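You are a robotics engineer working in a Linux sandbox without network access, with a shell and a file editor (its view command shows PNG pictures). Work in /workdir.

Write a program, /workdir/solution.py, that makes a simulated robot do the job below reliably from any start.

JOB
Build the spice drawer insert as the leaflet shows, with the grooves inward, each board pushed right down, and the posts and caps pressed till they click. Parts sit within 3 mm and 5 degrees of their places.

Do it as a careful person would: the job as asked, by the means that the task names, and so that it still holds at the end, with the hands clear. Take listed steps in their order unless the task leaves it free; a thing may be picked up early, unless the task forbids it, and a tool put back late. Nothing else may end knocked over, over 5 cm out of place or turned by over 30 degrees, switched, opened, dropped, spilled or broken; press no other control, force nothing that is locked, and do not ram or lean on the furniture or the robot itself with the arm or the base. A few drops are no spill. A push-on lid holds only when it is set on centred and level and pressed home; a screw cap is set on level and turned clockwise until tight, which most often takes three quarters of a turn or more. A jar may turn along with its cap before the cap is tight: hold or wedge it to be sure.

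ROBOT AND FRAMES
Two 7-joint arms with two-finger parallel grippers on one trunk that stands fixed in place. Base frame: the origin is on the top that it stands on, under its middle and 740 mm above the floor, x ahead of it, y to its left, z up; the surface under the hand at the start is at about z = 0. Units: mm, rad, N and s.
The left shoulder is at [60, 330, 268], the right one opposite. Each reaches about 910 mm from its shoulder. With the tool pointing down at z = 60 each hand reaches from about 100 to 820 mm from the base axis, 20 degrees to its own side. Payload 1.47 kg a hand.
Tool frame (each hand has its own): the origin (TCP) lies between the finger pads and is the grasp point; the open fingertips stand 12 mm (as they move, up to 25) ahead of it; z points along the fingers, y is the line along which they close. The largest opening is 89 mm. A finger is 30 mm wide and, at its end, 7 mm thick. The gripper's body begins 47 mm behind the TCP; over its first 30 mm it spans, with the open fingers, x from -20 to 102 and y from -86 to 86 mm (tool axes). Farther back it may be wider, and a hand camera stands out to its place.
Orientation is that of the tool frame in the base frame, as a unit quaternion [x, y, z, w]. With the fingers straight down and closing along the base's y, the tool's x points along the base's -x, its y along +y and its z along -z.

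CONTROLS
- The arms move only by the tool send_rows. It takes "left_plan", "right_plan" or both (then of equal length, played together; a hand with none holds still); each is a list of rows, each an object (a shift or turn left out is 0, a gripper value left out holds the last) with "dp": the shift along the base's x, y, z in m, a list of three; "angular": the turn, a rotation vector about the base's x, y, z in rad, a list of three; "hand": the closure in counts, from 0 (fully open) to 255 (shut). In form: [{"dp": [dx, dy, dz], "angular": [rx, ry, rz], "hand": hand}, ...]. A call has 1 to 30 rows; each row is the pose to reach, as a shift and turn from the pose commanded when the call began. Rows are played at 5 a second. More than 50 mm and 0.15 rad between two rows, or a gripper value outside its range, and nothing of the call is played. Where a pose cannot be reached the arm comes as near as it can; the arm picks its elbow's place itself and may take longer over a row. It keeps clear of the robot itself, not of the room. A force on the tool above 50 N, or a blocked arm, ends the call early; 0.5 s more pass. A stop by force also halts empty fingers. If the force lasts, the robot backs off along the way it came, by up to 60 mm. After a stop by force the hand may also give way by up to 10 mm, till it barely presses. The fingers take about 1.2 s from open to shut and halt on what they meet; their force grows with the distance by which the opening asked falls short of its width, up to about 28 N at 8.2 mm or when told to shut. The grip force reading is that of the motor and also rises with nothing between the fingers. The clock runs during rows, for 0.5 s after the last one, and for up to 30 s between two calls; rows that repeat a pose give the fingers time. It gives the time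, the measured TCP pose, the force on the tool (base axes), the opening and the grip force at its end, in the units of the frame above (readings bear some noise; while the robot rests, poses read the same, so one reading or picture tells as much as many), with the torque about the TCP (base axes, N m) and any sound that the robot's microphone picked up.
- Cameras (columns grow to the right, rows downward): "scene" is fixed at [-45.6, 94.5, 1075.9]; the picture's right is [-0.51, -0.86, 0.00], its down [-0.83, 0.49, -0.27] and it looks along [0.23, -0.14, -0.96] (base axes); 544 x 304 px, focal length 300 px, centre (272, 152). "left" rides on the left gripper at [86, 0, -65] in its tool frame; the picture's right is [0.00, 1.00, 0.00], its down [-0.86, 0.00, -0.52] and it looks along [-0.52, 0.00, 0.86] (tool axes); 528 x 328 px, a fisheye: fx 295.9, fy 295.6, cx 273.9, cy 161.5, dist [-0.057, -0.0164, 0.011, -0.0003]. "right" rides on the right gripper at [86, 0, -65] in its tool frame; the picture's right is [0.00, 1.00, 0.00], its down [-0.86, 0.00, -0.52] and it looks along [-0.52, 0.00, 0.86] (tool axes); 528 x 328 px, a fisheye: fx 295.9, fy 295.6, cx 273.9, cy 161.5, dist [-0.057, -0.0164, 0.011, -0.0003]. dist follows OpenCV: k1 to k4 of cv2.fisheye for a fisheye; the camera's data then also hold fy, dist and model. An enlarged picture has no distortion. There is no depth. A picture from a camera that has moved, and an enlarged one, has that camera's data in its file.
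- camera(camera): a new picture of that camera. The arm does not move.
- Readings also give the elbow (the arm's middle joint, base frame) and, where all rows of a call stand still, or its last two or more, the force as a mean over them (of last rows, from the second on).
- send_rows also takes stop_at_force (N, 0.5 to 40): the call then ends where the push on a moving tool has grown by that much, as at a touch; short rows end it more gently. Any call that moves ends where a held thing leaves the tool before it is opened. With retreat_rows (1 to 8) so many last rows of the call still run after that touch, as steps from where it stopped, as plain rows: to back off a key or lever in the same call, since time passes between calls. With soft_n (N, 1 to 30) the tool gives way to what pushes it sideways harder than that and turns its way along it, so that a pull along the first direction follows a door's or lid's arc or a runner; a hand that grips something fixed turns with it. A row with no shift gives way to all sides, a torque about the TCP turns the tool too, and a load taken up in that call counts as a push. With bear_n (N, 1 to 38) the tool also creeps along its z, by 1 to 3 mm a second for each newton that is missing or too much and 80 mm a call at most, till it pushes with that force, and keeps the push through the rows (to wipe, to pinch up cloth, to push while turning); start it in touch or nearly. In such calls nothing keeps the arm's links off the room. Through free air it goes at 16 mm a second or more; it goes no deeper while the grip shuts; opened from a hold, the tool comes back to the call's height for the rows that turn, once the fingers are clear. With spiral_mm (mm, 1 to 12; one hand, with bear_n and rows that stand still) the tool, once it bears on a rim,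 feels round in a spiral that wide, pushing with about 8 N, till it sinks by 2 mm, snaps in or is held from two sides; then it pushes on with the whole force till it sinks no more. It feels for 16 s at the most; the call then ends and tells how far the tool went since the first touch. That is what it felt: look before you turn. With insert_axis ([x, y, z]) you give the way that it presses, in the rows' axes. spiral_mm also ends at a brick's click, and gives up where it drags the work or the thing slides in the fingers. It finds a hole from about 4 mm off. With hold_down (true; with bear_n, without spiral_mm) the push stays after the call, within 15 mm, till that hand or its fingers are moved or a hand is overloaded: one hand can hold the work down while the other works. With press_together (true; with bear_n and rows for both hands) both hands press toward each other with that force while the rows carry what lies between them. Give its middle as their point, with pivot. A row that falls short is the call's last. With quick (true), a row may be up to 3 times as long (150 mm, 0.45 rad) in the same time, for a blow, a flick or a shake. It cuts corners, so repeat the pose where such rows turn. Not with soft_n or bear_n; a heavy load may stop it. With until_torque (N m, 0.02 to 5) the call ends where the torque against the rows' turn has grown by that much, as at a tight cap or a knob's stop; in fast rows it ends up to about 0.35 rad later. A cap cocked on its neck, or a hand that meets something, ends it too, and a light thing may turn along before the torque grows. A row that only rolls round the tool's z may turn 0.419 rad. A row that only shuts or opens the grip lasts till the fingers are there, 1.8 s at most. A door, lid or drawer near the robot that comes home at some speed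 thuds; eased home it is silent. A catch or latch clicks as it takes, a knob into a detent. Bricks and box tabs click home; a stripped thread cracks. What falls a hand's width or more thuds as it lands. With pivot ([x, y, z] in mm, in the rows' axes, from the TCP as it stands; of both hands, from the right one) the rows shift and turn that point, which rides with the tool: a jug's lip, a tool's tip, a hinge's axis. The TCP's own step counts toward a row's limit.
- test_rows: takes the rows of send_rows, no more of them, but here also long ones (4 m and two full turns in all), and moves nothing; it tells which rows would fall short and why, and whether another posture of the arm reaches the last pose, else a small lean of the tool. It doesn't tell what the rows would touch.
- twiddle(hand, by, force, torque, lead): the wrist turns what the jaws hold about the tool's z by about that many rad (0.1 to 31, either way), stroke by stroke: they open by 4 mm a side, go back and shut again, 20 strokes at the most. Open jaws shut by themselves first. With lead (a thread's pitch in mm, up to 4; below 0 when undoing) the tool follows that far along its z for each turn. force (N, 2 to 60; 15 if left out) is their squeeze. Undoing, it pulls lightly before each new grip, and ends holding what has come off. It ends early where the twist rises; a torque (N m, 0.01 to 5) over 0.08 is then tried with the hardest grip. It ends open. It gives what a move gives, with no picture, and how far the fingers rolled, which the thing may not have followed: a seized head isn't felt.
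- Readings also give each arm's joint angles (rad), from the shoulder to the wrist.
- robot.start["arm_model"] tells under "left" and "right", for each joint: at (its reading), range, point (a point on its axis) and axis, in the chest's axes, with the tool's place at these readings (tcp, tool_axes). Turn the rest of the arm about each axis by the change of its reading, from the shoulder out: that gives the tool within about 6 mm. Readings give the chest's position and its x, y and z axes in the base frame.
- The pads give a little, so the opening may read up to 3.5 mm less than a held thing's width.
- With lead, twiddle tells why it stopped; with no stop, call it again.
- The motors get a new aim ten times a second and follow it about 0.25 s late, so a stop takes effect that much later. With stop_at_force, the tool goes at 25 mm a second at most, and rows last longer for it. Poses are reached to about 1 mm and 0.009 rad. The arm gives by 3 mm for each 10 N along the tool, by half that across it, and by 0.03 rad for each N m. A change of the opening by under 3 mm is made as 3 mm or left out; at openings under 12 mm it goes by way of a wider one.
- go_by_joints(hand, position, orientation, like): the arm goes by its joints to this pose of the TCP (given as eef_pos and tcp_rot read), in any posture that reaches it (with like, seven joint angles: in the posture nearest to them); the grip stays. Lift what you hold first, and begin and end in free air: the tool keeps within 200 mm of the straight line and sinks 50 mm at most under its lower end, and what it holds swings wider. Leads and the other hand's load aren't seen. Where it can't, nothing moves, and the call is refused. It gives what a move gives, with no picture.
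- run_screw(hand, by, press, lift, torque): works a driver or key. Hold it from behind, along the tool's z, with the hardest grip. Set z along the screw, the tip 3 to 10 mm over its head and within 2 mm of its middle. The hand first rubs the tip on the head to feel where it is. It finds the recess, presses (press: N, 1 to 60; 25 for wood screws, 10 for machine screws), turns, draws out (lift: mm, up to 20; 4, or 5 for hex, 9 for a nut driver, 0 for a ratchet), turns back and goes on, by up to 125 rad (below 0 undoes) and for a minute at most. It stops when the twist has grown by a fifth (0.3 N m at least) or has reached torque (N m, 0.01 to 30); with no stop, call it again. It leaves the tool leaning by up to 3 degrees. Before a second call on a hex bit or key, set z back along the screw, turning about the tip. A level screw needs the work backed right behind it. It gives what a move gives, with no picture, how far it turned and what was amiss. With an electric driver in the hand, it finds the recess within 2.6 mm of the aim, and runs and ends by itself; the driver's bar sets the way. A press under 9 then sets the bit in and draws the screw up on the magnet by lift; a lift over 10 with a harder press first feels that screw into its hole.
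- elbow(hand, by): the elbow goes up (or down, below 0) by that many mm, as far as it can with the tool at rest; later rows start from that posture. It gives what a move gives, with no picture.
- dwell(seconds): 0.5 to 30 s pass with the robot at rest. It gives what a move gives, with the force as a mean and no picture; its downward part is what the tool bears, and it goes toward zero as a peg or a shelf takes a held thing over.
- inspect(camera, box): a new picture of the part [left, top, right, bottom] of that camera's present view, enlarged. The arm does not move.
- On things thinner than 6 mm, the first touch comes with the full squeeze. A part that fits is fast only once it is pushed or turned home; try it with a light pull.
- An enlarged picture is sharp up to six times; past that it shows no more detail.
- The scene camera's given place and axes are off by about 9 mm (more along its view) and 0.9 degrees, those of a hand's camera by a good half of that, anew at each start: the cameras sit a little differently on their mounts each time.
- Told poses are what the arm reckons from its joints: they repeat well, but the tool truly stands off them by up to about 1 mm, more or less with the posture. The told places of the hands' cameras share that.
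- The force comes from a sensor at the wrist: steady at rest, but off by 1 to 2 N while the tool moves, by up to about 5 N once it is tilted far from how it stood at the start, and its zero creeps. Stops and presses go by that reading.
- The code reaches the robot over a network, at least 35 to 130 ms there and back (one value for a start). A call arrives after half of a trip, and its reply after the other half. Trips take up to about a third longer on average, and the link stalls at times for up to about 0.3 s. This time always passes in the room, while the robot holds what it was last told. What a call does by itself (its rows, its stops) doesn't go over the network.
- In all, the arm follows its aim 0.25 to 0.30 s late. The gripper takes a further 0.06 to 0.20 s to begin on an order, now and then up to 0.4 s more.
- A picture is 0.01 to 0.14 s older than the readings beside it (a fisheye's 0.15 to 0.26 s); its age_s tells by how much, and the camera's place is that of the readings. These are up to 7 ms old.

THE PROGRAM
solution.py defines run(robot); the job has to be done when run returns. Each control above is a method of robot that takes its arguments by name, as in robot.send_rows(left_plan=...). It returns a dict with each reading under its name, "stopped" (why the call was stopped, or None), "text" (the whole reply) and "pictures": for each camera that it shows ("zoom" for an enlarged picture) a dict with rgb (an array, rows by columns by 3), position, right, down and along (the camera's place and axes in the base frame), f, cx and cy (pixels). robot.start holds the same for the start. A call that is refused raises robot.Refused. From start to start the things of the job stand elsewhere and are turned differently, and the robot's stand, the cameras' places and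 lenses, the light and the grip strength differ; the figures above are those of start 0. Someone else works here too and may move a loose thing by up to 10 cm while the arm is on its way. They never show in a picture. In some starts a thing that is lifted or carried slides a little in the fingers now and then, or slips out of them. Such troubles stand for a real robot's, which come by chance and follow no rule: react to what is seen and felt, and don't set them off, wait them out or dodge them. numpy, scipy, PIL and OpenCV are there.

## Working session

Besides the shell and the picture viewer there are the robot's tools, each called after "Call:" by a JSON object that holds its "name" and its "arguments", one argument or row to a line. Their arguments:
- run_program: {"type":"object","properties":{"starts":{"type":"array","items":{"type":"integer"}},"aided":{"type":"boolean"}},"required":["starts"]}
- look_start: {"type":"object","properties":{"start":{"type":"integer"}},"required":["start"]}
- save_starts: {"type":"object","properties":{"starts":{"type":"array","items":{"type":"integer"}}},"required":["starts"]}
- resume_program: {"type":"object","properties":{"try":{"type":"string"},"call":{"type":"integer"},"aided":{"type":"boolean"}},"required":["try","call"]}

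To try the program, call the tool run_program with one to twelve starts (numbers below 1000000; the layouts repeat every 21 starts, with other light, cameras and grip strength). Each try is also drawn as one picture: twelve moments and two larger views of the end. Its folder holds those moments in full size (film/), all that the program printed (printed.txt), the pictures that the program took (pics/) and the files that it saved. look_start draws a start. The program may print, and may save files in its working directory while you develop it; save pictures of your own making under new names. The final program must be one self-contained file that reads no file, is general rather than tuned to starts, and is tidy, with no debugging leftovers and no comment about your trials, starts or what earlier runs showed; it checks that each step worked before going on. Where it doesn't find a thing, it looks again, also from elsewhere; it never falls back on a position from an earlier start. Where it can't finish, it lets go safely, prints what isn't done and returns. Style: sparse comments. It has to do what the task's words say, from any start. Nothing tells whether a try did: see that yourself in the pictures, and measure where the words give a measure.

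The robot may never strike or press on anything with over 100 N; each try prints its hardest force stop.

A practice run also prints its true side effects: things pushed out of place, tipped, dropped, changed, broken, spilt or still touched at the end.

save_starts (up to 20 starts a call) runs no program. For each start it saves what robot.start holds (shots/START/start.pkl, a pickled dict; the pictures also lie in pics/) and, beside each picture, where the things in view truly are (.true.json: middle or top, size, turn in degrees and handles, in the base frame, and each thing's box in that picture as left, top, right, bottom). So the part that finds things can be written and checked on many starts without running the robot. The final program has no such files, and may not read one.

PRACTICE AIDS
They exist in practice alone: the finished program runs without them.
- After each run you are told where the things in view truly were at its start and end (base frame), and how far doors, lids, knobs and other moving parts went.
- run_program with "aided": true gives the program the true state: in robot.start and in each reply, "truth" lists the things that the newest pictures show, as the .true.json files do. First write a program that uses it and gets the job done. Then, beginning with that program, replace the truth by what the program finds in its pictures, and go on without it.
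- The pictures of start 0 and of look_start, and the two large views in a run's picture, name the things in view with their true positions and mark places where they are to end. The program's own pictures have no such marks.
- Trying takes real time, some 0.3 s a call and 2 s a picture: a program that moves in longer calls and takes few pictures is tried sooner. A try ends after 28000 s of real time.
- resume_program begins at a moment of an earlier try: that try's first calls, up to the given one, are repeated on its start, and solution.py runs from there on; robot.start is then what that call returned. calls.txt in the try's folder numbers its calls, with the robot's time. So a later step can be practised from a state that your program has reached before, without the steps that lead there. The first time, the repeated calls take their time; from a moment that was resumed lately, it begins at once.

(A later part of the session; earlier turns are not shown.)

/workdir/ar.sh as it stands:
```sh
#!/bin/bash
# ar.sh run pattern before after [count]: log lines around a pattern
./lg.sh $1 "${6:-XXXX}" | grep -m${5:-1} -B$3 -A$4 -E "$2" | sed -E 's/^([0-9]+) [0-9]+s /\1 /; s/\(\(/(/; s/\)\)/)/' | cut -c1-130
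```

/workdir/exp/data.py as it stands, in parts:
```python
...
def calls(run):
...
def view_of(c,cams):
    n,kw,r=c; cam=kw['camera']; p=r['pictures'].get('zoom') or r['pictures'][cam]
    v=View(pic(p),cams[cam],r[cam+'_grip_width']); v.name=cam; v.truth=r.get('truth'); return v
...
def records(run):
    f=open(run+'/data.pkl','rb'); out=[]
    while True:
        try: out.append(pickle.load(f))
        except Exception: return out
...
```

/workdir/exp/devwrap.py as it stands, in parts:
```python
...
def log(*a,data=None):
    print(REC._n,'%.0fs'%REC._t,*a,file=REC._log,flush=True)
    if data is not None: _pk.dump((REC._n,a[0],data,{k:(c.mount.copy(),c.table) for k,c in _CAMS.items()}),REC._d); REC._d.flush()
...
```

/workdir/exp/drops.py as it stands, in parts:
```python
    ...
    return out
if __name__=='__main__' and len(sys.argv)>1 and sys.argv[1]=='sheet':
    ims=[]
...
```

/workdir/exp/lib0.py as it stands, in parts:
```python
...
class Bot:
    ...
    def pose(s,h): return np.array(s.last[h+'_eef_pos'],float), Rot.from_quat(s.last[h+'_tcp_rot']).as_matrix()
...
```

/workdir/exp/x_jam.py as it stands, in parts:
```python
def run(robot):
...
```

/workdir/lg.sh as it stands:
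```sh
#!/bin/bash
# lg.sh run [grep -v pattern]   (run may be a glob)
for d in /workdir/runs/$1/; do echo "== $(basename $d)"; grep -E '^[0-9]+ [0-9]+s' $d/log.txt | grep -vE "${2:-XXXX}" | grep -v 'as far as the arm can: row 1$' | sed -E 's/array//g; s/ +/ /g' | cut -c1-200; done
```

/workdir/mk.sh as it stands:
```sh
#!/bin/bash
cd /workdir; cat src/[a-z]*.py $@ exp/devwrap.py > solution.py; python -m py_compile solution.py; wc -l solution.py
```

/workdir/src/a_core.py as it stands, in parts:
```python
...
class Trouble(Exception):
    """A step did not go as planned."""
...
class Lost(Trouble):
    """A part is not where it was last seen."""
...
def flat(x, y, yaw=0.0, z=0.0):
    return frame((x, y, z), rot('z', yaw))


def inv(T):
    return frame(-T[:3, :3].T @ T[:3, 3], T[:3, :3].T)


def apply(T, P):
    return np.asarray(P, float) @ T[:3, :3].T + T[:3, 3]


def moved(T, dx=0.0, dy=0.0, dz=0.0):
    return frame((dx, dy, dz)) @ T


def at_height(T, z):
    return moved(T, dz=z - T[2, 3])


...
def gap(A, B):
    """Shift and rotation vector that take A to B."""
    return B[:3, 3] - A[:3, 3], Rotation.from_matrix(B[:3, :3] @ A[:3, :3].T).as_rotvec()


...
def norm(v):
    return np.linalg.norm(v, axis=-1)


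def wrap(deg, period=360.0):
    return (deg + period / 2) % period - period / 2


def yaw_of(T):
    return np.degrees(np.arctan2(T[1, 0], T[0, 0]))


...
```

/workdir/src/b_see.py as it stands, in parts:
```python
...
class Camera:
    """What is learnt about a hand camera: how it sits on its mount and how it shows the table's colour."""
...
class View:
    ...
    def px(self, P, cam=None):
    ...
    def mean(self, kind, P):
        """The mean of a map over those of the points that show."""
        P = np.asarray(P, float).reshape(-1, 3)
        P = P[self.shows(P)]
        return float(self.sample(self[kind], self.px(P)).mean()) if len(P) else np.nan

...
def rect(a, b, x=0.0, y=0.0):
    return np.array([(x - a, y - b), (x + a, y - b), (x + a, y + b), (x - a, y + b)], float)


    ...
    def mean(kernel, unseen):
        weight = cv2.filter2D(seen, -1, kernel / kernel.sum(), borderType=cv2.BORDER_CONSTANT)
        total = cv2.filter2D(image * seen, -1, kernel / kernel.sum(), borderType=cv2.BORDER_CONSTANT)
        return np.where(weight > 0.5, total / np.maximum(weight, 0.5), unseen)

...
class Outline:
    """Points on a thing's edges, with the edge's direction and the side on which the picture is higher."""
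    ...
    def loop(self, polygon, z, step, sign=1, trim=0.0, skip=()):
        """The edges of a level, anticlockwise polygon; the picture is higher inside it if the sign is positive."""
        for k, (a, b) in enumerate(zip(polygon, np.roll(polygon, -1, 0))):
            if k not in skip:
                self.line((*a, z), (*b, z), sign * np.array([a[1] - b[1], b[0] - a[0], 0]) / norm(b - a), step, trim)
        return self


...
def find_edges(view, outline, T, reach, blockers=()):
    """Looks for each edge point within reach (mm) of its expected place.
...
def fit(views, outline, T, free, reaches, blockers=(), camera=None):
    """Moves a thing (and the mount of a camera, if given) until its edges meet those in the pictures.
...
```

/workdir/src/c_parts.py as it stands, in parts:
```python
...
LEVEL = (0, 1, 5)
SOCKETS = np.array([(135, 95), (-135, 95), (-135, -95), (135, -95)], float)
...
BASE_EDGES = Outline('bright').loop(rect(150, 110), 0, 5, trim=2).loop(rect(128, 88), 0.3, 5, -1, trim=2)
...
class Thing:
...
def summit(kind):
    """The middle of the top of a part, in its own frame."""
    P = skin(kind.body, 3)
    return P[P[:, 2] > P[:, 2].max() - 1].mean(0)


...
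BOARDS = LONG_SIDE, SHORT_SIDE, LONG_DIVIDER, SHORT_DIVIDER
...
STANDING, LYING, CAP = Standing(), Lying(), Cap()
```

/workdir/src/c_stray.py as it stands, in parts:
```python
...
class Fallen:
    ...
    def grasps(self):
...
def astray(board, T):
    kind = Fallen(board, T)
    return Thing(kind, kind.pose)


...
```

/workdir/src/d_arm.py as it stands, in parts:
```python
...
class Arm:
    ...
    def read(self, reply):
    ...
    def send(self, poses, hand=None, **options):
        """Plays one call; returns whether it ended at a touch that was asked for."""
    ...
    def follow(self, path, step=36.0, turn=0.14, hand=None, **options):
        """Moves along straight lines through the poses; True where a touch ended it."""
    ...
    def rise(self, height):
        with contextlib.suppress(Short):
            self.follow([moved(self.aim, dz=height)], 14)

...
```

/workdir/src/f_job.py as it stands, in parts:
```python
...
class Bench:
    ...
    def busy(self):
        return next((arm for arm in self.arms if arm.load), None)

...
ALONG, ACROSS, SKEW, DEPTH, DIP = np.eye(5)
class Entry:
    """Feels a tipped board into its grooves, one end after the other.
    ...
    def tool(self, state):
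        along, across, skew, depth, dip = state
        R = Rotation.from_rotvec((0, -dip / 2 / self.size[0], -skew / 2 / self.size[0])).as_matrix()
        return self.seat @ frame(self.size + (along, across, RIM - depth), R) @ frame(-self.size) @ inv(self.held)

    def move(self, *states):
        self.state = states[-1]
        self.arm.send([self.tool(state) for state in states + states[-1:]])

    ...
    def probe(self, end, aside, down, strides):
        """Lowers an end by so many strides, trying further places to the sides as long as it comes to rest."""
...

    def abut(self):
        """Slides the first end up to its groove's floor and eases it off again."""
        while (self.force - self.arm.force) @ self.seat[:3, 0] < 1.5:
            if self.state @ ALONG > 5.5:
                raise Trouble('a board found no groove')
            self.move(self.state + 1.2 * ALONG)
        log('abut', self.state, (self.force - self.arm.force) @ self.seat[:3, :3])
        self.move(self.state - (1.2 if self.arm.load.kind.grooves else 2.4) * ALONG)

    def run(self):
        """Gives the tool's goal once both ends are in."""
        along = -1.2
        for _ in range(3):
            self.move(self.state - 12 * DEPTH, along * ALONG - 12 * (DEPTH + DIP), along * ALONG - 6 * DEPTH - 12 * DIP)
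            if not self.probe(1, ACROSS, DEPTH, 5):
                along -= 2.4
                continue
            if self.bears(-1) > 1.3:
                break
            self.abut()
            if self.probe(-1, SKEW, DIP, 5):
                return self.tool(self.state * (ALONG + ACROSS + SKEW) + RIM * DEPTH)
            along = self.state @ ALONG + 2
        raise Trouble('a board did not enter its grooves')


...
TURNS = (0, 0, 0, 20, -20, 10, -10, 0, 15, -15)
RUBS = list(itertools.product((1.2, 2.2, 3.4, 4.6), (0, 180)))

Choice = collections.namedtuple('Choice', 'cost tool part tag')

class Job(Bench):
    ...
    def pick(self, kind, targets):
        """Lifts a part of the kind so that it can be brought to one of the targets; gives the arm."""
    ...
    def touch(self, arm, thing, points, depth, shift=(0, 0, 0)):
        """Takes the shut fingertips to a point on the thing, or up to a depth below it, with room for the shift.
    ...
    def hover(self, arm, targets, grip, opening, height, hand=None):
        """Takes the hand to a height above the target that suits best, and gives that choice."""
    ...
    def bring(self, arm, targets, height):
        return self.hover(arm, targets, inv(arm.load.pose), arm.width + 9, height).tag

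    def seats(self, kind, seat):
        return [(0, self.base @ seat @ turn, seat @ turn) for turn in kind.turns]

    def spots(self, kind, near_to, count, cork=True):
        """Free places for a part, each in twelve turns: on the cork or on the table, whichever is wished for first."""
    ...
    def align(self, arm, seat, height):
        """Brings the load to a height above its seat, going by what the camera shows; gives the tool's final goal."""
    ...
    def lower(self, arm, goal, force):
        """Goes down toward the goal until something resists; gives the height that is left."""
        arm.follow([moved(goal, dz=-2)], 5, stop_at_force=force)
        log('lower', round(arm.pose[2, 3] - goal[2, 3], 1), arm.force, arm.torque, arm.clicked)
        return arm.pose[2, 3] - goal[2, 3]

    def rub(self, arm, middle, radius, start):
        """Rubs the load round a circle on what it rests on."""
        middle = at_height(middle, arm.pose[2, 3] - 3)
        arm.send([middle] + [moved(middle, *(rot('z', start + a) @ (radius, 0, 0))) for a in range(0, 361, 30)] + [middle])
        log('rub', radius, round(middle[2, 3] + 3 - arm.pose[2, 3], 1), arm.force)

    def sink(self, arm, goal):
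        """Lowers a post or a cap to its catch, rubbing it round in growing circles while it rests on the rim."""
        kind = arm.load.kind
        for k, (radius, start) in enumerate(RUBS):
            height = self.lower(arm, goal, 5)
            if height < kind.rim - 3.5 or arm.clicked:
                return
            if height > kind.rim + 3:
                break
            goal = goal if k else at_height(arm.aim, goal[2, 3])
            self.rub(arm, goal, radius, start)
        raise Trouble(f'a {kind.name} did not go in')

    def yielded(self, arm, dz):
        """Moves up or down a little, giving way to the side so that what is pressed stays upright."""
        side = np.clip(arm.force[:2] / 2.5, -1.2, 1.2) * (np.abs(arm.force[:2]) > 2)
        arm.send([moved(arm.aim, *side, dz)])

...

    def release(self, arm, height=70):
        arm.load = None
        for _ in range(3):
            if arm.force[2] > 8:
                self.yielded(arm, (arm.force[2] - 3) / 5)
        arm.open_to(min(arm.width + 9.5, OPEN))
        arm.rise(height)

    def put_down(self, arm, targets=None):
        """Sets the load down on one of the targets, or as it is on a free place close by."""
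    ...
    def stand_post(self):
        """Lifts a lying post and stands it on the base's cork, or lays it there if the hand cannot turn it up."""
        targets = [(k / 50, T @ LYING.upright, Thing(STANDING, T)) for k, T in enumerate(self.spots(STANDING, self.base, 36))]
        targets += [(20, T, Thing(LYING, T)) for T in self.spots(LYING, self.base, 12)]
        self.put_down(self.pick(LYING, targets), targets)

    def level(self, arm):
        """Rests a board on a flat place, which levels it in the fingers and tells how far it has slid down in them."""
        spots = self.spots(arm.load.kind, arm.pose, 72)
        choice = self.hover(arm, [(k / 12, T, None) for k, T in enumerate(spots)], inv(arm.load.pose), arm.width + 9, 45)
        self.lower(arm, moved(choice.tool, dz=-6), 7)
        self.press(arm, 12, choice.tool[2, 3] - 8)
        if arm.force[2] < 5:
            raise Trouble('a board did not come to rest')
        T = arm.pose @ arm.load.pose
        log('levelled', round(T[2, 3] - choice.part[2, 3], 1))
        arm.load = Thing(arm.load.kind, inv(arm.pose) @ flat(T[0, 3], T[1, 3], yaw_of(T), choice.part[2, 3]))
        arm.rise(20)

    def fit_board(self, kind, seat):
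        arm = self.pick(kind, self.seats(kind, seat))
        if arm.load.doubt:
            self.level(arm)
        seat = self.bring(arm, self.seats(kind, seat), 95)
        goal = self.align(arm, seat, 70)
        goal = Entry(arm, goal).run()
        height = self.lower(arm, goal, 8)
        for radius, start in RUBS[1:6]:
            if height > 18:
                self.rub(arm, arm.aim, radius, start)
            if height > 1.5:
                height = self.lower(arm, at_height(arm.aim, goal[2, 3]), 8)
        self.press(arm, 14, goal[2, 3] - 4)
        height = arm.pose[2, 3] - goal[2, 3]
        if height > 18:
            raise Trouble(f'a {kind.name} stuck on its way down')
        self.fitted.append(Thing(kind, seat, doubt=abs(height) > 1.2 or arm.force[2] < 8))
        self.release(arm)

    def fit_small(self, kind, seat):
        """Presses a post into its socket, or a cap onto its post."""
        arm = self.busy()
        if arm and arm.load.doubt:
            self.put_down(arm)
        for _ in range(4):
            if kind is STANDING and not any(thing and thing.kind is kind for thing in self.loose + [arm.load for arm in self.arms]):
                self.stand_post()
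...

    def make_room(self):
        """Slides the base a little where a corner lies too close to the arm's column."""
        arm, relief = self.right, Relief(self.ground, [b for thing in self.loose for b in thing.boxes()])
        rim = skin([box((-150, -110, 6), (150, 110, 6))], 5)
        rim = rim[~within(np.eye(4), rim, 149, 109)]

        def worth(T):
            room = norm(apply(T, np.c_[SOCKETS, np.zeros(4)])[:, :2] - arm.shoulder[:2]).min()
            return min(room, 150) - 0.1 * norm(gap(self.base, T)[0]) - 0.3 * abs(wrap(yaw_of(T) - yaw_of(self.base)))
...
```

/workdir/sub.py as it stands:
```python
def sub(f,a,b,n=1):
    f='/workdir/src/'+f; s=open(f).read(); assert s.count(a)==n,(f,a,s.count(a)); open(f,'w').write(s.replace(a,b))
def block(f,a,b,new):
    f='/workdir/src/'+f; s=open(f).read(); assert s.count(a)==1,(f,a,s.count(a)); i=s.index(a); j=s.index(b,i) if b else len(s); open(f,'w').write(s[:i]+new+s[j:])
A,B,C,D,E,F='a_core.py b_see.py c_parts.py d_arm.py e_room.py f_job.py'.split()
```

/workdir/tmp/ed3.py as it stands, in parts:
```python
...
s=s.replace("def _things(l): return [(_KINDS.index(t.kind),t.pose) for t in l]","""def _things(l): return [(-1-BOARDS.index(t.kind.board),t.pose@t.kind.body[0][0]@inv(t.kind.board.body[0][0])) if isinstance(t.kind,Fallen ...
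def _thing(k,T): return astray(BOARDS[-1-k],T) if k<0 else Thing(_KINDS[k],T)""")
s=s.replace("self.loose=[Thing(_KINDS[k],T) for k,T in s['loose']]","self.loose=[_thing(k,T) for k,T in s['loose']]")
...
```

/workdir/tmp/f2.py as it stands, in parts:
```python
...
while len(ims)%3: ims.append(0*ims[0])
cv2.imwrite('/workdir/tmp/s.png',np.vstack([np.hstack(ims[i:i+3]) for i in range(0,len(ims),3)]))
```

```bash
cd /workdir && grep -h -E "levelled|did not come to rest" runs/04[01]_*/log.txt | cut -c1-80 | awk '{$1="";$2=""; print}' | tr '\n' ';'; echo; for r in runs/041_*; do grep -l "did not come to rest" $r/log.txt; done; ./ar.sh '041_start*' 'levelled ([6-9]|[1-9][0-9])|come to rest' 26 8 2 | cut -c1-110
```

```text
  levelled -0.8;  levelled -0.5;  levelled 7.4;  levelled -0.6;  levelled -1.3;  levelled -1.2;  levelled 15.3;  SETBACK a board did not come to rest;  levelled -0.5;
runs/041_start24/log.txt
608 press 69.0 [-1.9 -1.1 10.3] False
609 press 69.0 [-2.6 -1.4 12.1] False
612 STEP 6 short side
614 plan right short side 0 [0. 3. 0.] [ 337. -381.] [180. -0. -0.] [-171. -0. -0.]
623 grip short side 8 7.9 [-0.37 -0.05 -0.08] [-0.8 0. -0.6]
629 held short side [1 0 9] yaw 0 tilt 5
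629 track [-0.06 -2.44 0. ] -0.1 0.85
629 in hand [-1.26 1. -0. ] [-0. 0. -9.71] 0.62
629 align [ 1.44 -0.84 -25.22] [-2.04 1.55 -5.4 ]
633 held short side [ 2 -2 9] yaw 0 tilt 5
633 track [-0.4 1.24 0. ] 0.12 0.98
633 in hand [ 0.01 0.03 -0. ] [ 0. -0. -0.17] 0.63
633 align [-1.17 1.69 -0.12] [-1.67 1.58 5.3 ]
636 held short side [ 2 -2 9] yaw 0 tilt 5
636 track [0.07 0.07 0. ] 0.05 0.9
636 in hand [-0.02 -0.02 -0. ] [ 0. -0. 0.27] 0.6
636 align [ 0.39 0.14 -0.19] [-1.66 1.93 6.37]
645 rests 1 [ -1.2 0. 0. 6. -12. ] 3.3 0.0
647 probe 1 [ -1.2 1. 0. 8.4 -12. ]
647 SETBACK a board did not enter its grooves
648 STEP 6 short side
652 lower 13.6 [-1.2 0.1 0.3] [-0.09 -0.04 -0.03] False
653 press 76.2 [0. 1.1 1.9] False
654 press 76.0 [-1.8 -0.7 6.8] False
655 press 76.0 [-2.4 -1.1 8.2] False
656 press 76.0 [-0.5 -2.5 10.6] False
656 levelled 7.4
662 held short side [ 0 -2 -1] yaw -1 tilt 0
662 track [-0.16 -0.12 0. ] -0.05 1.0
662 in hand [ 0.76 -1.12 0. ] [-0.02 -0.01 9.03] 0.84
662 align [ 0.06 -0.42 -24.44] [-1.09 0.9 6.19]
666 held short side [ 0 -1 -1] yaw 0 tilt 0
666 track [0.13 0.08 0. ] 0.11 1.0
666 in hand [ 0.01 -0. -0. ] [ 0. 0. -0.1] 0.86
666 align [-0.53 0.66 0. ] [-1.37 1.36 -0.52]
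--
1044 press 99.2 [-2.1 -0.7 9.5] False
1045 press 99.1 [-0.4 -2.3 11.1] False
1046 press 98.9 [-0.6 -1.1 12.9] False
1046 SETBACK a short divider stuck on its way down
1047 STEP 10 short divider
1051 lower 41.1 [-0.4 -1.1 0.2] [-0.08 -0.07 0.03] False
1052 press 86.4 [-0.4 -2.6 0.9] False
1053 press 86.1 [-1.9 0.7 4.4] False
1054 press 85.9 [-1.8 0.5 6.2] False
1055 press 84.8 [-1. 1.9 6.1] False
1056 press 84.1 [-1.9 0.9 7.3] False
1057 press 83.4 [-2. 0.5 7.5] False
1058 press 81.6 [-0.9 1.5 6.9] False
1059 press 81.4 [-1.4 0.3 7.5] False
1060 press 80.3 [-1.3 0.5 8. ] False
1061 press 79.4 [-1.3 0.5 7.8] False
1062 press 77.6 [-1.3 0.3 7.8] False
1063 press 76.6 [-1.2 0.5 7.5] False
1064 press 75.9 [-0.4 -0.1 7.9] False
1065 press 74.5 [-0.9 0.1 7.2] False
1066 press 72.4 [-0.8 -0.2 6.7] False
1067 press 72.1 [-1. -0.1 7. ] False
1068 press 70.9 [ 0.1 -0.5 6.8] False
1069 press 69.2 [-0.9 -0.3 6.4] False
1070 press 67.5 [-0.9 0.2 6.5] False
1071 press 67.2 [ 0. -0.7 6.7] False
1071 levelled 15.3
1077 held short divider [ 0 -1 -17] yaw 1 tilt 12
1077 track [-0.42 -2.3 0. ] 0.57 0.25
1077 SETBACK the base is not where it was
1094 held short divider [ 1 0 -18] yaw 0 tilt 12
1098 held short divider [ 0 0 -17] yaw 0 tilt 12
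1102 held short divider [ 0 1 -17] yaw 0 tilt 12
1106 held short divider [ 0 0 -18] yaw 0 tilt 4
1110 held short divider [ 0 0 -17] yaw 0 tilt 12
```

```bash
cd /workdir && cp -r src old/src_041b 2>/dev/null; cat > tmp/ed1.py <<'E'
from sub import *
block(F,'    def yielded(self','    def release(self','''    def yielded(self, arm, dz, drift=np.zeros(2)):
        """Moves up or down a little, against a drift or a force to the side, so that what is pressed stays upright."""
        side = arm.force[:2] / 2.5 * (np.abs(arm.force[:2]) > 2) - drift * (np.abs(drift) > 1)
        arm.send([moved(arm.aim, *side.clip(-1.2, 1.2), dz)])

    def press(self, arm, force, lowest):
        """Presses down in steps, up to the force or a click."""
        start = arm.pose
        for _ in range(20):
            if arm.clicked or arm.force[2] > force - 2 or arm.pose[2, 3] < lowest:
                break
            try:
                self.yielded(arm, -np.clip((force - arm.force[2]) / 8, 1.2, 2.2), gap(start, arm.pose)[0][:2])
            except Trouble:
                if not arm.clicked:
                    raise
            log('press', round(arm.pose[2, 3], 1), arm.force, arm.clicked, gap(start, arm.pose)[0][:2])

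''')
block(F,'    def sink(self','    def yielded(self','''    def sink(self, arm, kind, goal):
        """Lowers a post or a cap to its catch, rubbing it round in growing circles while it rests on the rim."""
        for k, (radius, start) in enumerate(RUBS):
            height = self.lower(arm, goal, 5)
            if height < kind.rim - 3.5 or arm.clicked:
                return True
            if height > kind.rim + 3:
                break
            goal = goal if k else at_height(arm.aim, goal[2, 3])
            self.rub(arm, goal, radius, start)
        return False

    def slide(self, arm, goal, axes):
        """Lowers a board in its grooves. From each ledge that it comes to rest on, it hops to the sides until it passes."""
        height, k = self.lower(arm, goal, 8), 0
        while height > 18 and k < len(HOPS):
            aside = moved(goal, *(axes[:, :2] @ HOPS[k]))
            lifted = at_height(aside, arm.pose[2, 3] + 3)
            arm.send([at_height(arm.aim, lifted[2, 3]), lifted, lifted])
            log('hop', HOPS[k])
            ledge, height, k = height, self.lower(arm, aside, 8), k + 1
            if height < ledge - 5:
                goal, k = aside, 0
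        return height <= 18

''')
sub(F,'''RUBS = list(itertools.product((1.2, 2.2, 3.4, 4.6), (0, 180)))
''','''RUBS = list(itertools.product((1.2, 2.2, 3.4, 4.6), (0, 180)))
HOPS = 1.2 * np.array([(1, 0), (-1, 0), (0, 1), (0, -1), (2, 0), (-2, 0), (1, 1), (-1, -1), (1, -1), (-1, 1)])
''')
block(F,'    def level(self','    def make_room(self','''    def level(self, arm):
        """Rests a board on a flat place, which levels it in the fingers, and lets go if it has slid far in them."""
        kind = arm.load.kind
        choice = self.hover(arm, [(k / 12, T, None) for k, T in enumerate(self.spots(kind, arm.pose, 72))],
                            inv(arm.load.pose), arm.width + 9, 45)
        self.lower(arm, moved(choice.tool, dz=-6), 7)
        for _ in range(3):
            self.press(arm, 16, choice.tool[2, 3] - 12)
        if arm.force[2] < 9:
            raise Trouble('a board did not come to rest')
        held = arm.pose @ arm.load.pose
        T = flat(held[0, 3], held[1, 3], yaw_of(held), choice.part[2, 3])
        log('levelled', round(held[2, 3] - T[2, 3], 1))
        if abs(held[2, 3] - T[2, 3]) > 6:
            self.loose.append(Thing(kind, T, doubt=-5))
            return self.release(arm)
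        arm.load = Thing(kind, inv(arm.pose) @ T)
        arm.rise(20)

    @contextlib.contextmanager
    def fitting(self, arm, thing):
        """Lists the thing as fitted once it has left the fingers; one that slips out may well have dropped into its seat."""
        try:
            yield
        finally:
            if not arm.load:
                self.fitted.append(thing)

    def fit_board(self, kind, seat):
        if self.busy() and self.busy().load.doubt:
            self.level(self.busy())
        arm = self.pick(kind, self.seats(kind, seat))
        thing = Thing(kind, self.bring(arm, self.seats(kind, seat), 95), doubt=1)
        goal = self.align(arm, thing.pose, 70)
        goal = Entry(arm, goal).run()
        with self.fitting(arm, thing):
            if not self.slide(arm, goal, (self.base @ thing.pose)[:3, :3]):
                raise Trouble(f'a {kind.name} stuck on its way down')
            self.press(arm, 14, goal[2, 3] - 4)
            thing.doubt = abs(arm.pose[2, 3] - goal[2, 3]) > 1.2 or arm.force[2] < 8
            self.release(arm)

    def fit_small(self, kind, seat):
        """Presses a post into its socket, or a cap onto its post."""
        arm = self.busy()
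        if arm and arm.load.doubt:
            self.put_down(arm)
        for _ in range(4):
            if kind is STANDING and not any(thing and thing.kind is kind for thing in self.loose + [arm.load for arm in self.arms]):
                self.stand_post()
        arm = self.pick(kind, self.seats(kind, seat))
        thing = Thing(kind, self.bring(arm, self.seats(kind, seat), kind.rim + 45), doubt=3)
        with self.fitting(arm, thing):
            goal = self.align(arm, thing.pose, kind.rim + 4)
            if not self.sink(arm, kind, goal):
                raise Trouble(f'a {kind.name} did not go in')
            self.press(arm, 40, goal[2, 3] - kind.give)
            if not arm.clicked and arm.force[2] < 5:
                raise Lost(f'a {kind.name} found no seat')
            self.release(arm)
            thing.doubt *= not arm.clicked

    def press_home(self, thing):
        """Presses a part that may not be home with the shut fingertips, which also feel whether it is there at all."""
        arm, kind, board = self.right, thing.kind, thing.kind in BOARDS
        goal = self.touch(arm, thing, apply(self.base @ thing.pose, [summit(kind)]), 0)
        seated = arm.pose[2, 3] < goal[2, 3] + 6 or not board and self.sink(arm, kind, goal)
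        touched = arm.aim
        if seated:
            self.press(arm, 22 if board else 47, goal[2, 3] - 4)
        height, force = arm.pose[2, 3] - goal[2, 3], arm.force[2]
        log('home', kind.name, round(height, 1), force, arm.clicked)
        arm.follow([touched], 4)
        arm.rise(60)
        if not arm.clicked and (not seated or force < 10):
            self.tried['miss'] += 1
            if self.tried['miss'] % 2 == 0:
                self.fitted.remove(thing)
            raise Lost(f'a {kind.name} was not felt on its seat')
        if not arm.clicked and (height > 2.5 or force < (18 if board else 42)):
            raise Trouble(f'a {kind.name} is not home')
        thing.doubt = 0 if arm.clicked else thing.doubt - 1

''')
block(F,'    def abut(self','    def run(self','''    def abut(self):
        """Slides the first end up to its groove's floor and eases it off again; gives where the board's middle is best."""
        while (self.force - self.arm.force) @ self.seat[:3, 0] < 1.5:
            if self.state @ ALONG > 5.5:
                raise Trouble('a board found no groove')
            self.move(self.state + 1.2 * ALONG)
        log('abut', self.state, (self.force - self.arm.force) @ self.seat[:3, :3])
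        floor, side = self.state @ ALONG, self.arm.load.kind.grooves
        self.move(self.state - (1.2 if side else 2.4) * ALONG)
        return floor - 1.2 if side else 0.3 * (floor - 4.2)

''')
sub(F,'''            self.abut()
            if self.probe(-1, SKEW, DIP, 5):
''','''            middle = self.abut()
            if self.probe(-1, SKEW, DIP, 5):
                self.move(self.state * (1 - ALONG) + middle * ALONG)
''')
E
python tmp/ed1.py && ./mk.sh && python - <<'E'
from exp.data import *
cs=calls('runs/041_start24')
for c in cs[600:640]:
    if c[0]=='camera': print([t for t in c[2]['truth'] if 'base' in t['name'] or 'side' in t['name']]); break
E
```

```text
2160 solution.py
[{'name': 'insert base', 'centre': [290.0, -184.0, 6.0], 'size': [300.0, 220.0, 12.0], 'yaw': -83.0, 'tilt': 0, 'foot_top_z': [0.0, 12.0]}, {'name': 'long side', 'centre': [384.0, -171.0, 40.0], 'size': [256.0, 8.0, 55.0], 'yaw': -83.0, 'tilt': 0, 'foot_top_z': [12.0, 67.0]}, {'name': 'short side', 'centre': [272.0, -50.0, 40.0], 'size': [176.0, 8.0, 55.0], 'yaw': 7.0, 'tilt': 0, 'foot_top_z': [12.0, 67.0]}, {'name': 'long side', 'centre': [195.0, -196.0, 40.0], 'size': [256.0, 8.0, 55.0], 'yaw': 97.0, 'tilt': 0, 'foot_top_z': [12.0, 67.0]}, {'name': 'short side', 'centre': [302.0, -322.0, 135.0], 'size': [176.0, 8.0, 55.0], 'yaw': -173.0, 'tilt': 0, 'foot_top_z': [107.0, 162.0]}]
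```

```bash
cd /workdir && cat > tmp/trk_data.py <<'E'
from exp.data import *
import base64,zlib,re
KS=[STANDING,LYING,CAP,*BOARDS]
def thing(k,T): return astray(BOARDS[-1-k],T) if k<0 else Thing(KS[k],T)
def state(run,n):
    m=max(k for k in (int(f.split('ck_')[1][:-4]) for f in glob.glob(run+'/ck_*.txt')) if k<=n)
    return pickle.loads(zlib.decompress(base64.b64decode(open(f'{run}/ck_{m}.txt','rb').read())))
def cases(run,what='track'):
    cs=calls(run); rec={r[0]:r for r in records(run) if r[1]=='in hand'}; out=[]
    for l in open(run+'/log.txt'):
        w=l.split()
        if len(w)>2 and w[2]==what:
            n=int(w[0]); s=state(run,n)
            cams={k:Camera() for k in ('left','right')}
            for k,a in zip(('left','right'),s['arms']): cams[k].__dict__.update(a['camera'])
            m=n
            while cs[m][0]!='camera': m-=1
            v=view_of(cs[m],cams); fitted=[thing(*t) for t in s['fitted']]
            tb=[t for t in v.truth if t['name']=='insert base']
            if not tb: continue
            yaw=yaw_of(s['base'])+wrap(tb[0]['yaw']-yaw_of(s['base']),180)
            true=flat(*tb[0]['centre'][:2],yaw,s['base'][2,3])
            load=[]
            if n in rec:
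                k=[b for b in BOARDS if b.name==rec[n][2][0]][0]; load=Thing(k,rec[n][2][1]).boxes(v.tool)
            elif len(fitted)>=13: load=Thing(CAP,inv(CAP.grasps[0].pose)).boxes(v.tool)
            elif len(fitted)<4: load=Thing(STANDING,inv(STANDING.grasps[0].pose)).boxes(v.tool)
            out.append(dict(run=run,n=n,view=v,fitted=fitted,true=true,load=load,line=l.strip(),known=s['base']))
    return out
E
cat > tmp/trk.py <<'E'
from tmp.trk_data import *
from multiprocessing import Pool
def boxes(c,T): return [b for t in c['fitted'] for b in t.boxes(T)]
def A(c,T):
    return fit([c['view']],BASE_EDGES,T,LEVEL,(6,3,1.5,1),boxes(c,T)+c['load'])
def edges(fitted,step=8,cork=False,div=False):
    o=Outline('bright').loop(rect(150,110),0,5,trim=2)
    sides=[t for t in fitted if t.kind in BOARDS and (t.kind.grooves or div)]
    corners=rect(128,88); mids=(corners+np.roll(corners,-1,0))/2
    o.loop(corners,0.3,5,-1,trim=2,skip=[] if cork else [k for k,m in enumerate(mids) if any(norm(t.pose[:2,3]-m)<15 for t in sides)])
    for corner in SOCKETS: o.loop(rect(6.4,6.4,*corner),0,2.2,-1,trim=2)
    for t in sides:
        a,b=t.kind.length/2,t.kind.width/2
        o.loop(apply(t.pose,np.c_[rect(a,b),np.zeros(4)])[:,:2],t.pose[2,3],step,trim=8,skip=(1,3))
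    return o
def low(bs): return [(moved(B,dz=-1),h) for B,h in bs]
def B(c,T): return fit([c['view']],edges(c['fitted']),T,LEVEL,(6,3,1.5,1),low(boxes(c,T))+c['load'])
def C(c,T): return fit([c['view']],edges(c['fitted'],cork=True),T,LEVEL,(6,3,1.5,1),low(boxes(c,T))+c['load'])
def D(c,T): return fit([c['view']],edges(c['fitted'],step=5),T,LEVEL,(6,3,1.5,1),low(boxes(c,T))+c['load'])
M=[A,B,C,D]
def job(run):
    out=[]; rnd=np.random.default_rng(1)
    for c in cases(run):
        if len(c['fitted'])<5: continue
        starts=[c['true']@flat(*(rnd.normal(size=2)*2),rnd.normal()*0.5) for _ in range(4)]
        row=[]
        for f in M:
            res=[f(c,T) for T in starts]
            P=np.array([apply(T,np.c_[SOCKETS,np.zeros(4)]) for T,_ in res])
            best=max(res,key=lambda r:r[1])[0]
            row.append((norm(P-P[np.argmax([r[1] for r in res])]).max(),*gap(c['true'],best)[0][:2],wrap(yaw_of(best)-yaw_of(c['true'])),min(r[1] for r in res),max(r[1] for r in res)))
        out.append((run,c['n'],len(c['fitted']),row))
    return out
if __name__=='__main__':
    R=sum(Pool(8).map(job,[r for r in sorted(glob.glob('runs/041_start*')) if '27' not in r]),[])
    pickle.dump(R,open('tmp/trk.pkl','wb'))
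    X=np.array([r[3] for r in R]); N=np.array([r[2] for r in R])
    for lo,hi in ((5,8),(8,13),(13,17)):
        print('fitted',lo,hi,((N>=lo)&(N<hi)).sum())
        for k,f in enumerate(M):
            x=X[(N>=lo)&(N<hi),k]
            print(f.__name__,'spread>1: %d >2.5: %d'%((x[:,0]>1).sum(),(x[:,0]>2.5).sum()),'err rms',np.sqrt((x[:,1:4]**2).mean(0)),'err>2.5',(norm(x[:,1:3])>2.5).sum(),'best share pct',np.percentile(x[:,5],[1,10,50]))
E
nproc; time python tmp/trk.py
```

```text
2
fitted 5 8 88
A spread>1: 31 >2.5: 14 err rms [0.78 1.24 0.29] err>2.5 8 best share pct [0.51 0.64 0.9 ]
B spread>1: 4 >2.5: 2 err rms [0.81 0.82 0.31] err>2.5 0 best share pct [0.6  0.72 0.93]
C spread>1: 8 >2.5: 6 err rms [0.76 1.13 0.29] err>2.5 6 best share pct [0.59 0.71 0.86]
D spread>1: 4 >2.5: 3 err rms [0.88 0.83 0.32] err>2.5 0 best share pct [0.56 0.74 0.92]
fitted 8 13 130
A spread>1: 24 >2.5: 20 err rms [0.82 0.91 0.31] err>2.5 1 best share pct [0.62 0.83 0.96]
B spread>1: 12 >2.5: 9 err rms [0.81 1.24 0.32] err>2.5 3 best share pct [0.49 0.59 0.8 ]
C spread>1: 30 >2.5: 9 err rms [0.76 1.04 0.32] err>2.5 1 best share pct [0.52 0.7  0.85]
D spread>1: 12 >2.5: 10 err rms [0.8  1.25 0.33] err>2.5 3 best share pct [0.48 0.57 0.8 ]
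fitted 13 17 80
A spread>1: 22 >2.5: 17 err rms [1.04 1.92 0.35] err>2.5 8 best share pct [0.64 0.78 0.94]
B spread>1: 8 >2.5: 5 err rms [0.8  0.83 0.37] err>2.5 0 best share pct [0.58 0.68 0.87]
C spread>1: 7 >2.5: 4 err rms [0.8  0.83 0.37] err>2.5 0 best share pct [0.58 0.68 0.87]
D spread>1: 7 >2.5: 5 err rms [0.8  0.96 0.37] err>2.5 1 best share pct [0.6  0.69 0.85]
real	0m50.886s
user	1m37.108s
sys	0m3.099s
```

```bash
cd /workdir && cat > tmp/trk2.py <<'E'
from tmp.trk import *
R=pickle.load(open('tmp/trk.pkl','rb'))
for run,n,k,row in R:
    if row[1][0]>1.5 or norm(np.array(row[1][1:3]))>2.3: print(run[9:],n,k,np.round(row[0],2),np.round(row[1],2))
E
python tmp/trk2.py
cat > tmp/trk3.py <<'E'
from tmp.trk import *
ims=[]
for a in sys.argv[1:]:
    run,n=a.split(':'); c=[c for c in cases('runs/041_start'+run) if c['n']==int(n)][0]
    T,_=A(c,c['true']); v=c['view']; o=edges(c['fitted']); T,s=B(c,T)
    tried,ok,at,nn,sc=find_edges(v,o,T,1,low(boxes(c,T))+c['load'])
    im=cv2.resize(bgr(v.rgb),None,fx=1.8,fy=1.8,interpolation=cv2.INTER_CUBIC)
    uv=v.px(apply(T,o.P[tried])); good=ok&(np.abs(((uv-at)*nn).sum(1))/np.maximum(0.25*sc,0.4)<2)
    for u,g in zip(uv,good): cv2.circle(im,tuple(np.round(((u+.5)*1.8-.5)*16).astype(int)),24,(0,255,0) if g else (0,0,255),-1,cv2.LINE_AA,4)
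    ims.append(im)
while len(ims)%2: ims.append(0*ims[0])
cv2.imwrite('tmp/s.png',np.vstack([np.hstack(ims[k:k+2]) for k in range(0,len(ims),2)]))
E
```

```text
start13 999 15 [ 4.77 -0.59  0.59  0.19  0.64  0.86] [ 4.99 -0.18 -0.17  0.1   0.62  0.89]
start15 663 5 [0.01 0.3  2.19 0.07 0.99 1.  ] [ 0.06 -1.19  2.12 -0.03  0.95  0.96]
start15 721 6 [11.86  0.75  1.38  0.04  0.33  0.99] [10.15  0.73  1.35 -0.07  0.53  0.86]
start15 1178 15 [ 4.78 -0.08 -4.67  0.25  0.64  0.68] [ 2.43 -0.95 -0.24  0.    0.65  0.79]
start15 1181 15 [ 6.44 -5.51  0.14  0.03  0.85  0.93] [2.41 0.83 0.4  0.21 0.64 0.75]
start16 471 5 [ 0.01 -0.09  0.18  0.01  0.99  1.  ] [ 2.4  -0.13  0.2   0.14  0.72  0.83]
start16 922 11 [ 0.84  0.81 -0.74  0.2   0.93  0.97] [ 7.77  0.18 -0.93  0.18  0.43  0.8 ]
start17 814 9 [ 0.04 -0.34 -0.84 -0.47  0.9   0.92] [ 0.   -0.32 -2.43 -0.47  0.95  0.95]
start17 905 11 [ 7.8   0.15 -0.96 -0.51  0.63  0.96] [ 7.67 -0.44 -1.31 -0.39  0.45  0.95]
start17 1070 15 [ 7.35  0.88 -1.04 -0.33  0.84  0.92] [ 7.74  0.5  -1.48 -0.52  0.44  0.6 ]
start19 883 16 [ 1.79 -0.78  1.31 -0.57  0.93  1.  ] [ 6.55  0.66  0.52 -0.52  0.61  0.79]
start22 629 6 [ 1.87  0.55 -0.44 -0.36  0.82  0.87] [ 1.53  0.25 -0.49 -0.36  0.61  0.68]
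start22 900 11 [ 0.63  0.1  -1.38  0.03  0.94  0.99] [ 2.18 -1.6  -0.61 -0.17  0.55  0.61]
start22 1029 14 [10.99 -0.9  -0.65  0.27  0.79  0.86] [10.87 -0.64 -0.86  0.01  0.75  0.96]
start23 807 12 [10.78  0.11 -1.88  0.09  0.63  0.88] [ 7.49  0.06 -1.96 -0.    0.53  0.89]
start24 797 7 [4.87 1.29 0.31 0.43 0.28 0.45] [ 5.9  -1.24 -0.03  0.59  0.33  0.75]
start24 959 9 [ 0.49 -1.42  0.74  0.33  0.81  1.  ] [11.44 -0.96 -0.89  0.23  0.72  0.8 ]
start24 1356 11 [ 0.06 -1.2  -1.02  0.29  0.73  0.86] [ 0.49 -2.73 -0.51  0.19  0.59  0.65]
start25 1669 8 [ 0.19 -0.35  0.69  0.36  0.99  1.  ] [ 2.15 -1.02 -0.74  0.33  0.47  0.53]
start25 2003 12 [ 0.8  -0.04 -0.12  0.49  0.89  0.95] [ 5.71 -0.55 -0.47  0.32  0.58  0.95]
start29 713 8 [13.87  1.05 -0.5   0.15  0.25  1.  ] [15.12  1.14 -3.93  0.17  0.2   0.79]
start29 717 8 [ 0.15  1.11 -0.86  0.12  0.72  0.76] [11.34  1.05 -4.93  0.29  0.46  0.52]
start29 809 10 [ 7.07  1.22 -1.67  0.3   0.47  0.99] [ 5.45  0.77 -1.89  0.28  0.44  0.9 ]
start33 873 11 [ 7.76 -0.9   0.46 -0.33  0.54  0.95] [ 9.96 -2.37  0.72 -0.31  0.46  0.62]
start33 1036 15 [ 9.36  1.2   9.48 -0.14  0.86  1.  ] [ 2.67 -0.67  0.11 -0.2   0.54  0.75]
```

```bash
cd /workdir && python tmp/trk3.py 29:713 29:717 25:1669 22:900
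```

```text
(no output)
```

View /workdir/tmp/s.png

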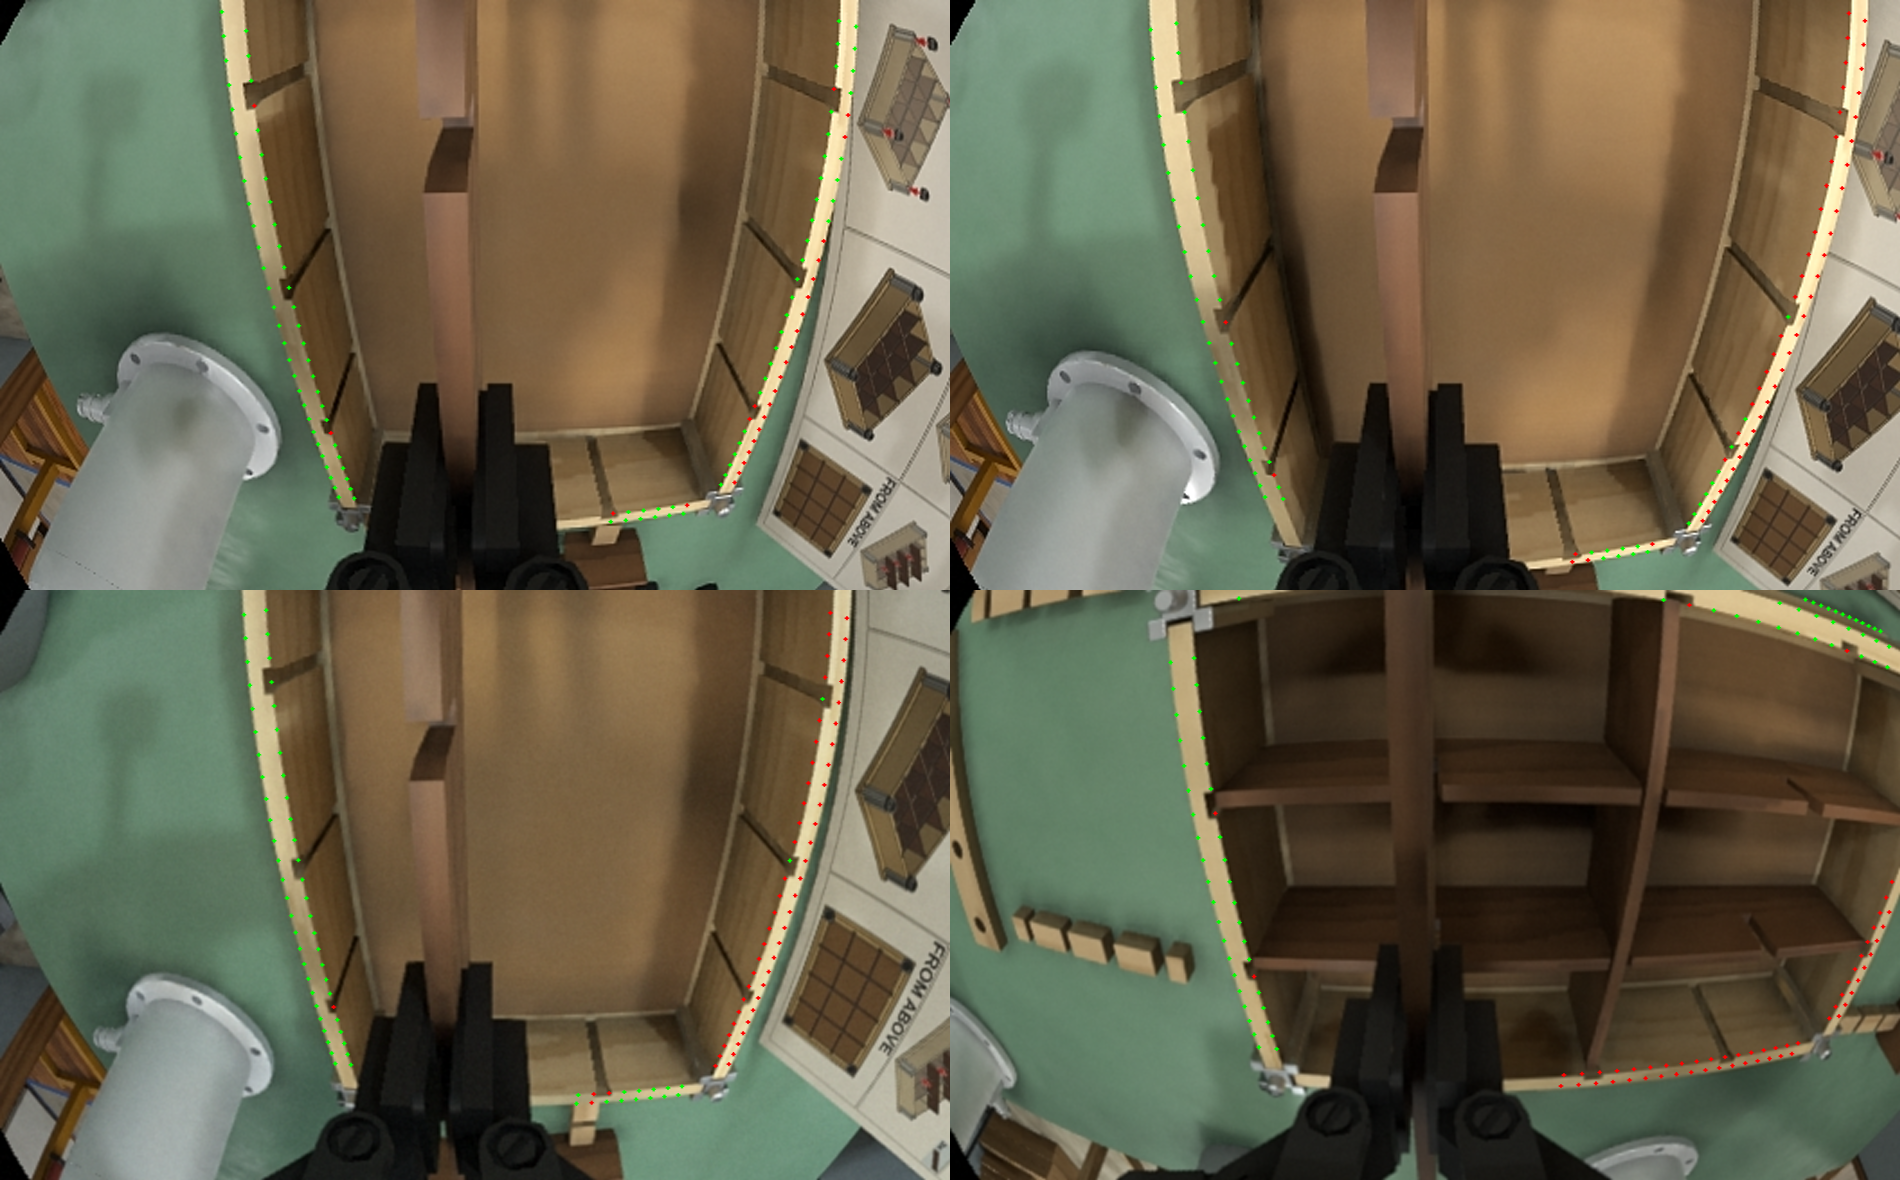

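```bash
cd /workdir && cat > tmp/trk4.py <<'E'
from tmp.trk import *
def edges2(fitted,cork,step=8,nstep=1.0,div=False):
    o=edges(fitted,step,cork)
    for t in fitted:
        k=t.kind
        if k in BOARDS and k.grooves:
            for x in k.grooves:
                o.loop(apply(t.pose,np.c_[rect(4.2,1.5,x,k.width/2-1.5),np.zeros(4)])[:,:2],t.pose[2,3],nstep,-1,trim=0.5,skip=(0,2))
    return o
def bl(c,T): return low(boxes(c,T))+c['load']
def E(c,T):
    T,_=fit([c['view']],edges2(c['fitted'],False),T,LEVEL,(6,3,1.5),bl(c,T))
    return fit([c['view']],edges2(c['fitted'],True),T,LEVEL,(1.5,1.2),bl(c,T))
def F(c,T):
    return max((fit([c['view']],edges2(c['fitted'],True),Q,LEVEL,(2,1.5,1.2),bl(c,Q)) for Q in (T,fit([c['view']],edges2(c['fitted'],False),T,LEVEL,(6,3),bl(c,T))[0],fit([c['view']],BASE_EDGES,T,LEVEL,(6,3),bl(c,T))[0])),key=lambda r:r[1])
def G(c,T):
    o=edges2(c['fitted'],True); b=bl(c,T)
    return max((fit([c['view']],o,T@flat(x,y),LEVEL,r,b) for x,y,r in ((0,0,(6,3,1.5,1.2)),(0,0,(2,1.5,1.2)),(3,0,(3,1.5,1.2)),(-3,0,(3,1.5,1.2)),(0,3,(3,1.5,1.2)),(0,-3,(3,1.5,1.2)))),key=lambda r:r[1])
def H(c,T):
    o=edges(c['fitted'],8,True); b=bl(c,T)
    return max((fit([c['view']],o,T@flat(x,y),LEVEL,r,b) for x,y,r in ((0,0,(6,3,1.5,1.2)),(0,0,(2,1.5,1.2)),(3,0,(3,1.5,1.2)),(-3,0,(3,1.5,1.2)),(0,3,(3,1.5,1.2)),(0,-3,(3,1.5,1.2)))),key=lambda r:r[1])
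def I(c,T):
    o=BASE_EDGES; b=bl(c,T)
    return max((fit([c['view']],o,T@flat(x,y),LEVEL,r,b) for x,y,r in ((0,0,(6,3,1.5,1.2)),(0,0,(2,1.5,1.2)),(3,0,(3,1.5,1.2)),(-3,0,(3,1.5,1.2)),(0,3,(3,1.5,1.2)),(0,-3,(3,1.5,1.2)))),key=lambda r:r[1])
M=[A,B,E,F,G,H,I]
def job(run):
    out=[]; rnd=np.random.default_rng(1)
    for c in cases(run):
        if len(c['fitted'])<5: continue
        starts=[c['true']@flat(*(rnd.normal(size=2)*2),rnd.normal()*0.4) for _ in range(3)]
        out.append((run,c['n'],len(c['fitted']),[[(*gap(c['true'],T)[0][:2],wrap(yaw_of(T)-yaw_of(c['true'])),s) for T,s in (f(c,T) for T in starts)] for f in M]))
    return out
if __name__=='__main__':
    R=sum(Pool(2).map(job,[r for r in sorted(glob.glob('runs/041_start*')) if '27' not in r]),[])
    pickle.dump(R,open('tmp/trk4.pkl','wb'))
    X=np.array([r[3] for r in R]); N=np.array([r[2] for r in R])
    for lo,hi in ((5,8),(8,13),(13,17)):
        print('fitted',lo,hi,3*((N>=lo)&(N<hi)).sum())
        for k,f in enumerate(M):
            x=X[(N>=lo)&(N<hi),k].reshape(-1,4); e=norm(x[:,:2])
            print(f.__name__,'err>2: %d >2.7: %d >4: %d'%((e>2).sum(),(e>2.7).sum(),(e>4).sum()),'rms',np.sqrt((x[:,:3]**2).mean(0)),'share pct',np.percentile(x[:,3],[0,1,10,50]))
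E
time python tmp/trk4.py
```

```text
fitted 5 8 264
A err>2: 46 >2.7: 24 >4: 4 rms [0.86 1.35 0.32] share pct [0.32 0.42 0.57 0.86]
B err>2: 12 >2.7: 1 >4: 1 rms [0.81 0.99 0.31] share pct [0.53 0.58 0.72 0.92]
E err>2: 10 >2.7: 1 >4: 1 rms [0.76 0.93 0.3 ] share pct [0.51 0.57 0.64 0.82]
F err>2: 14 >2.7: 5 >4: 1 rms [0.78 1.02 0.3 ] share pct [0.52 0.59 0.66 0.84]
G err>2: 9 >2.7: 0 >4: 0 rms [0.79 0.79 0.3 ] share pct [0.52 0.59 0.65 0.81]
H err>2: 26 >2.7: 14 >4: 3 rms [0.79 1.22 0.3 ] share pct [0.51 0.57 0.66 0.82]
I err>2: 59 >2.7: 43 >4: 19 rms [1.26 1.58 0.32] share pct [0.43 0.49 0.61 0.87]
fitted 8 13 390
A err>2: 21 >2.7: 10 >4: 4 rms [0.98 1.04 0.38] share pct [0.22 0.39 0.73 0.94]
B err>2: 40 >2.7: 10 >4: 7 rms [0.8  1.26 0.32] share pct [0.36 0.48 0.58 0.8 ]
E err>2: 2 >2.7: 2 >4: 2 rms [0.72 0.91 0.33] share pct [0.3  0.47 0.67 0.81]
F err>2: 1 >2.7: 1 >4: 1 rms [0.72 0.89 0.31] share pct [0.38 0.52 0.68 0.81]
G err>2: 2 >2.7: 1 >4: 1 rms [0.72 0.92 0.31] share pct [0.39 0.53 0.67 0.81]
H err>2: 17 >2.7: 8 >4: 8 rms [0.85 1.21 0.32] share pct [0.37 0.48 0.7  0.84]
I err>2: 49 >2.7: 39 >4: 13 rms [1.26 1.36 0.31] share pct [0.35 0.5  0.76 0.94]
fitted 13 17 240
A err>2: 47 >2.7: 35 >4: 20 rms [1.5  1.79 0.44] share pct [0.   0.33 0.74 0.91]
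B err>2: 18 >2.7: 9 >4: 8 rms [1.14 1.32 0.47] share pct [0.31 0.45 0.65 0.85]
E err>2: 16 >2.7: 8 >4: 7 rms [1.12 1.1  0.45] share pct [0.32 0.42 0.63 0.83]
F err>2: 14 >2.7: 6 >4: 5 rms [1.01 1.1  0.37] share pct [0.44 0.53 0.64 0.83]
G err>2: 13 >2.7: 5 >4: 4 rms [1.06 1.02 0.41] share pct [0.34 0.54 0.64 0.83]
H err>2: 15 >2.7: 6 >4: 5 rms [1.07 1.18 0.42] share pct [0.3  0.58 0.66 0.85]
I err>2: 59 >2.7: 47 >4: 25 rms [1.67 1.89 0.35] share pct [0.   0.49 0.78 0.93]
real	2m38.926s
user	5m3.223s
sys	0m1.074s
```

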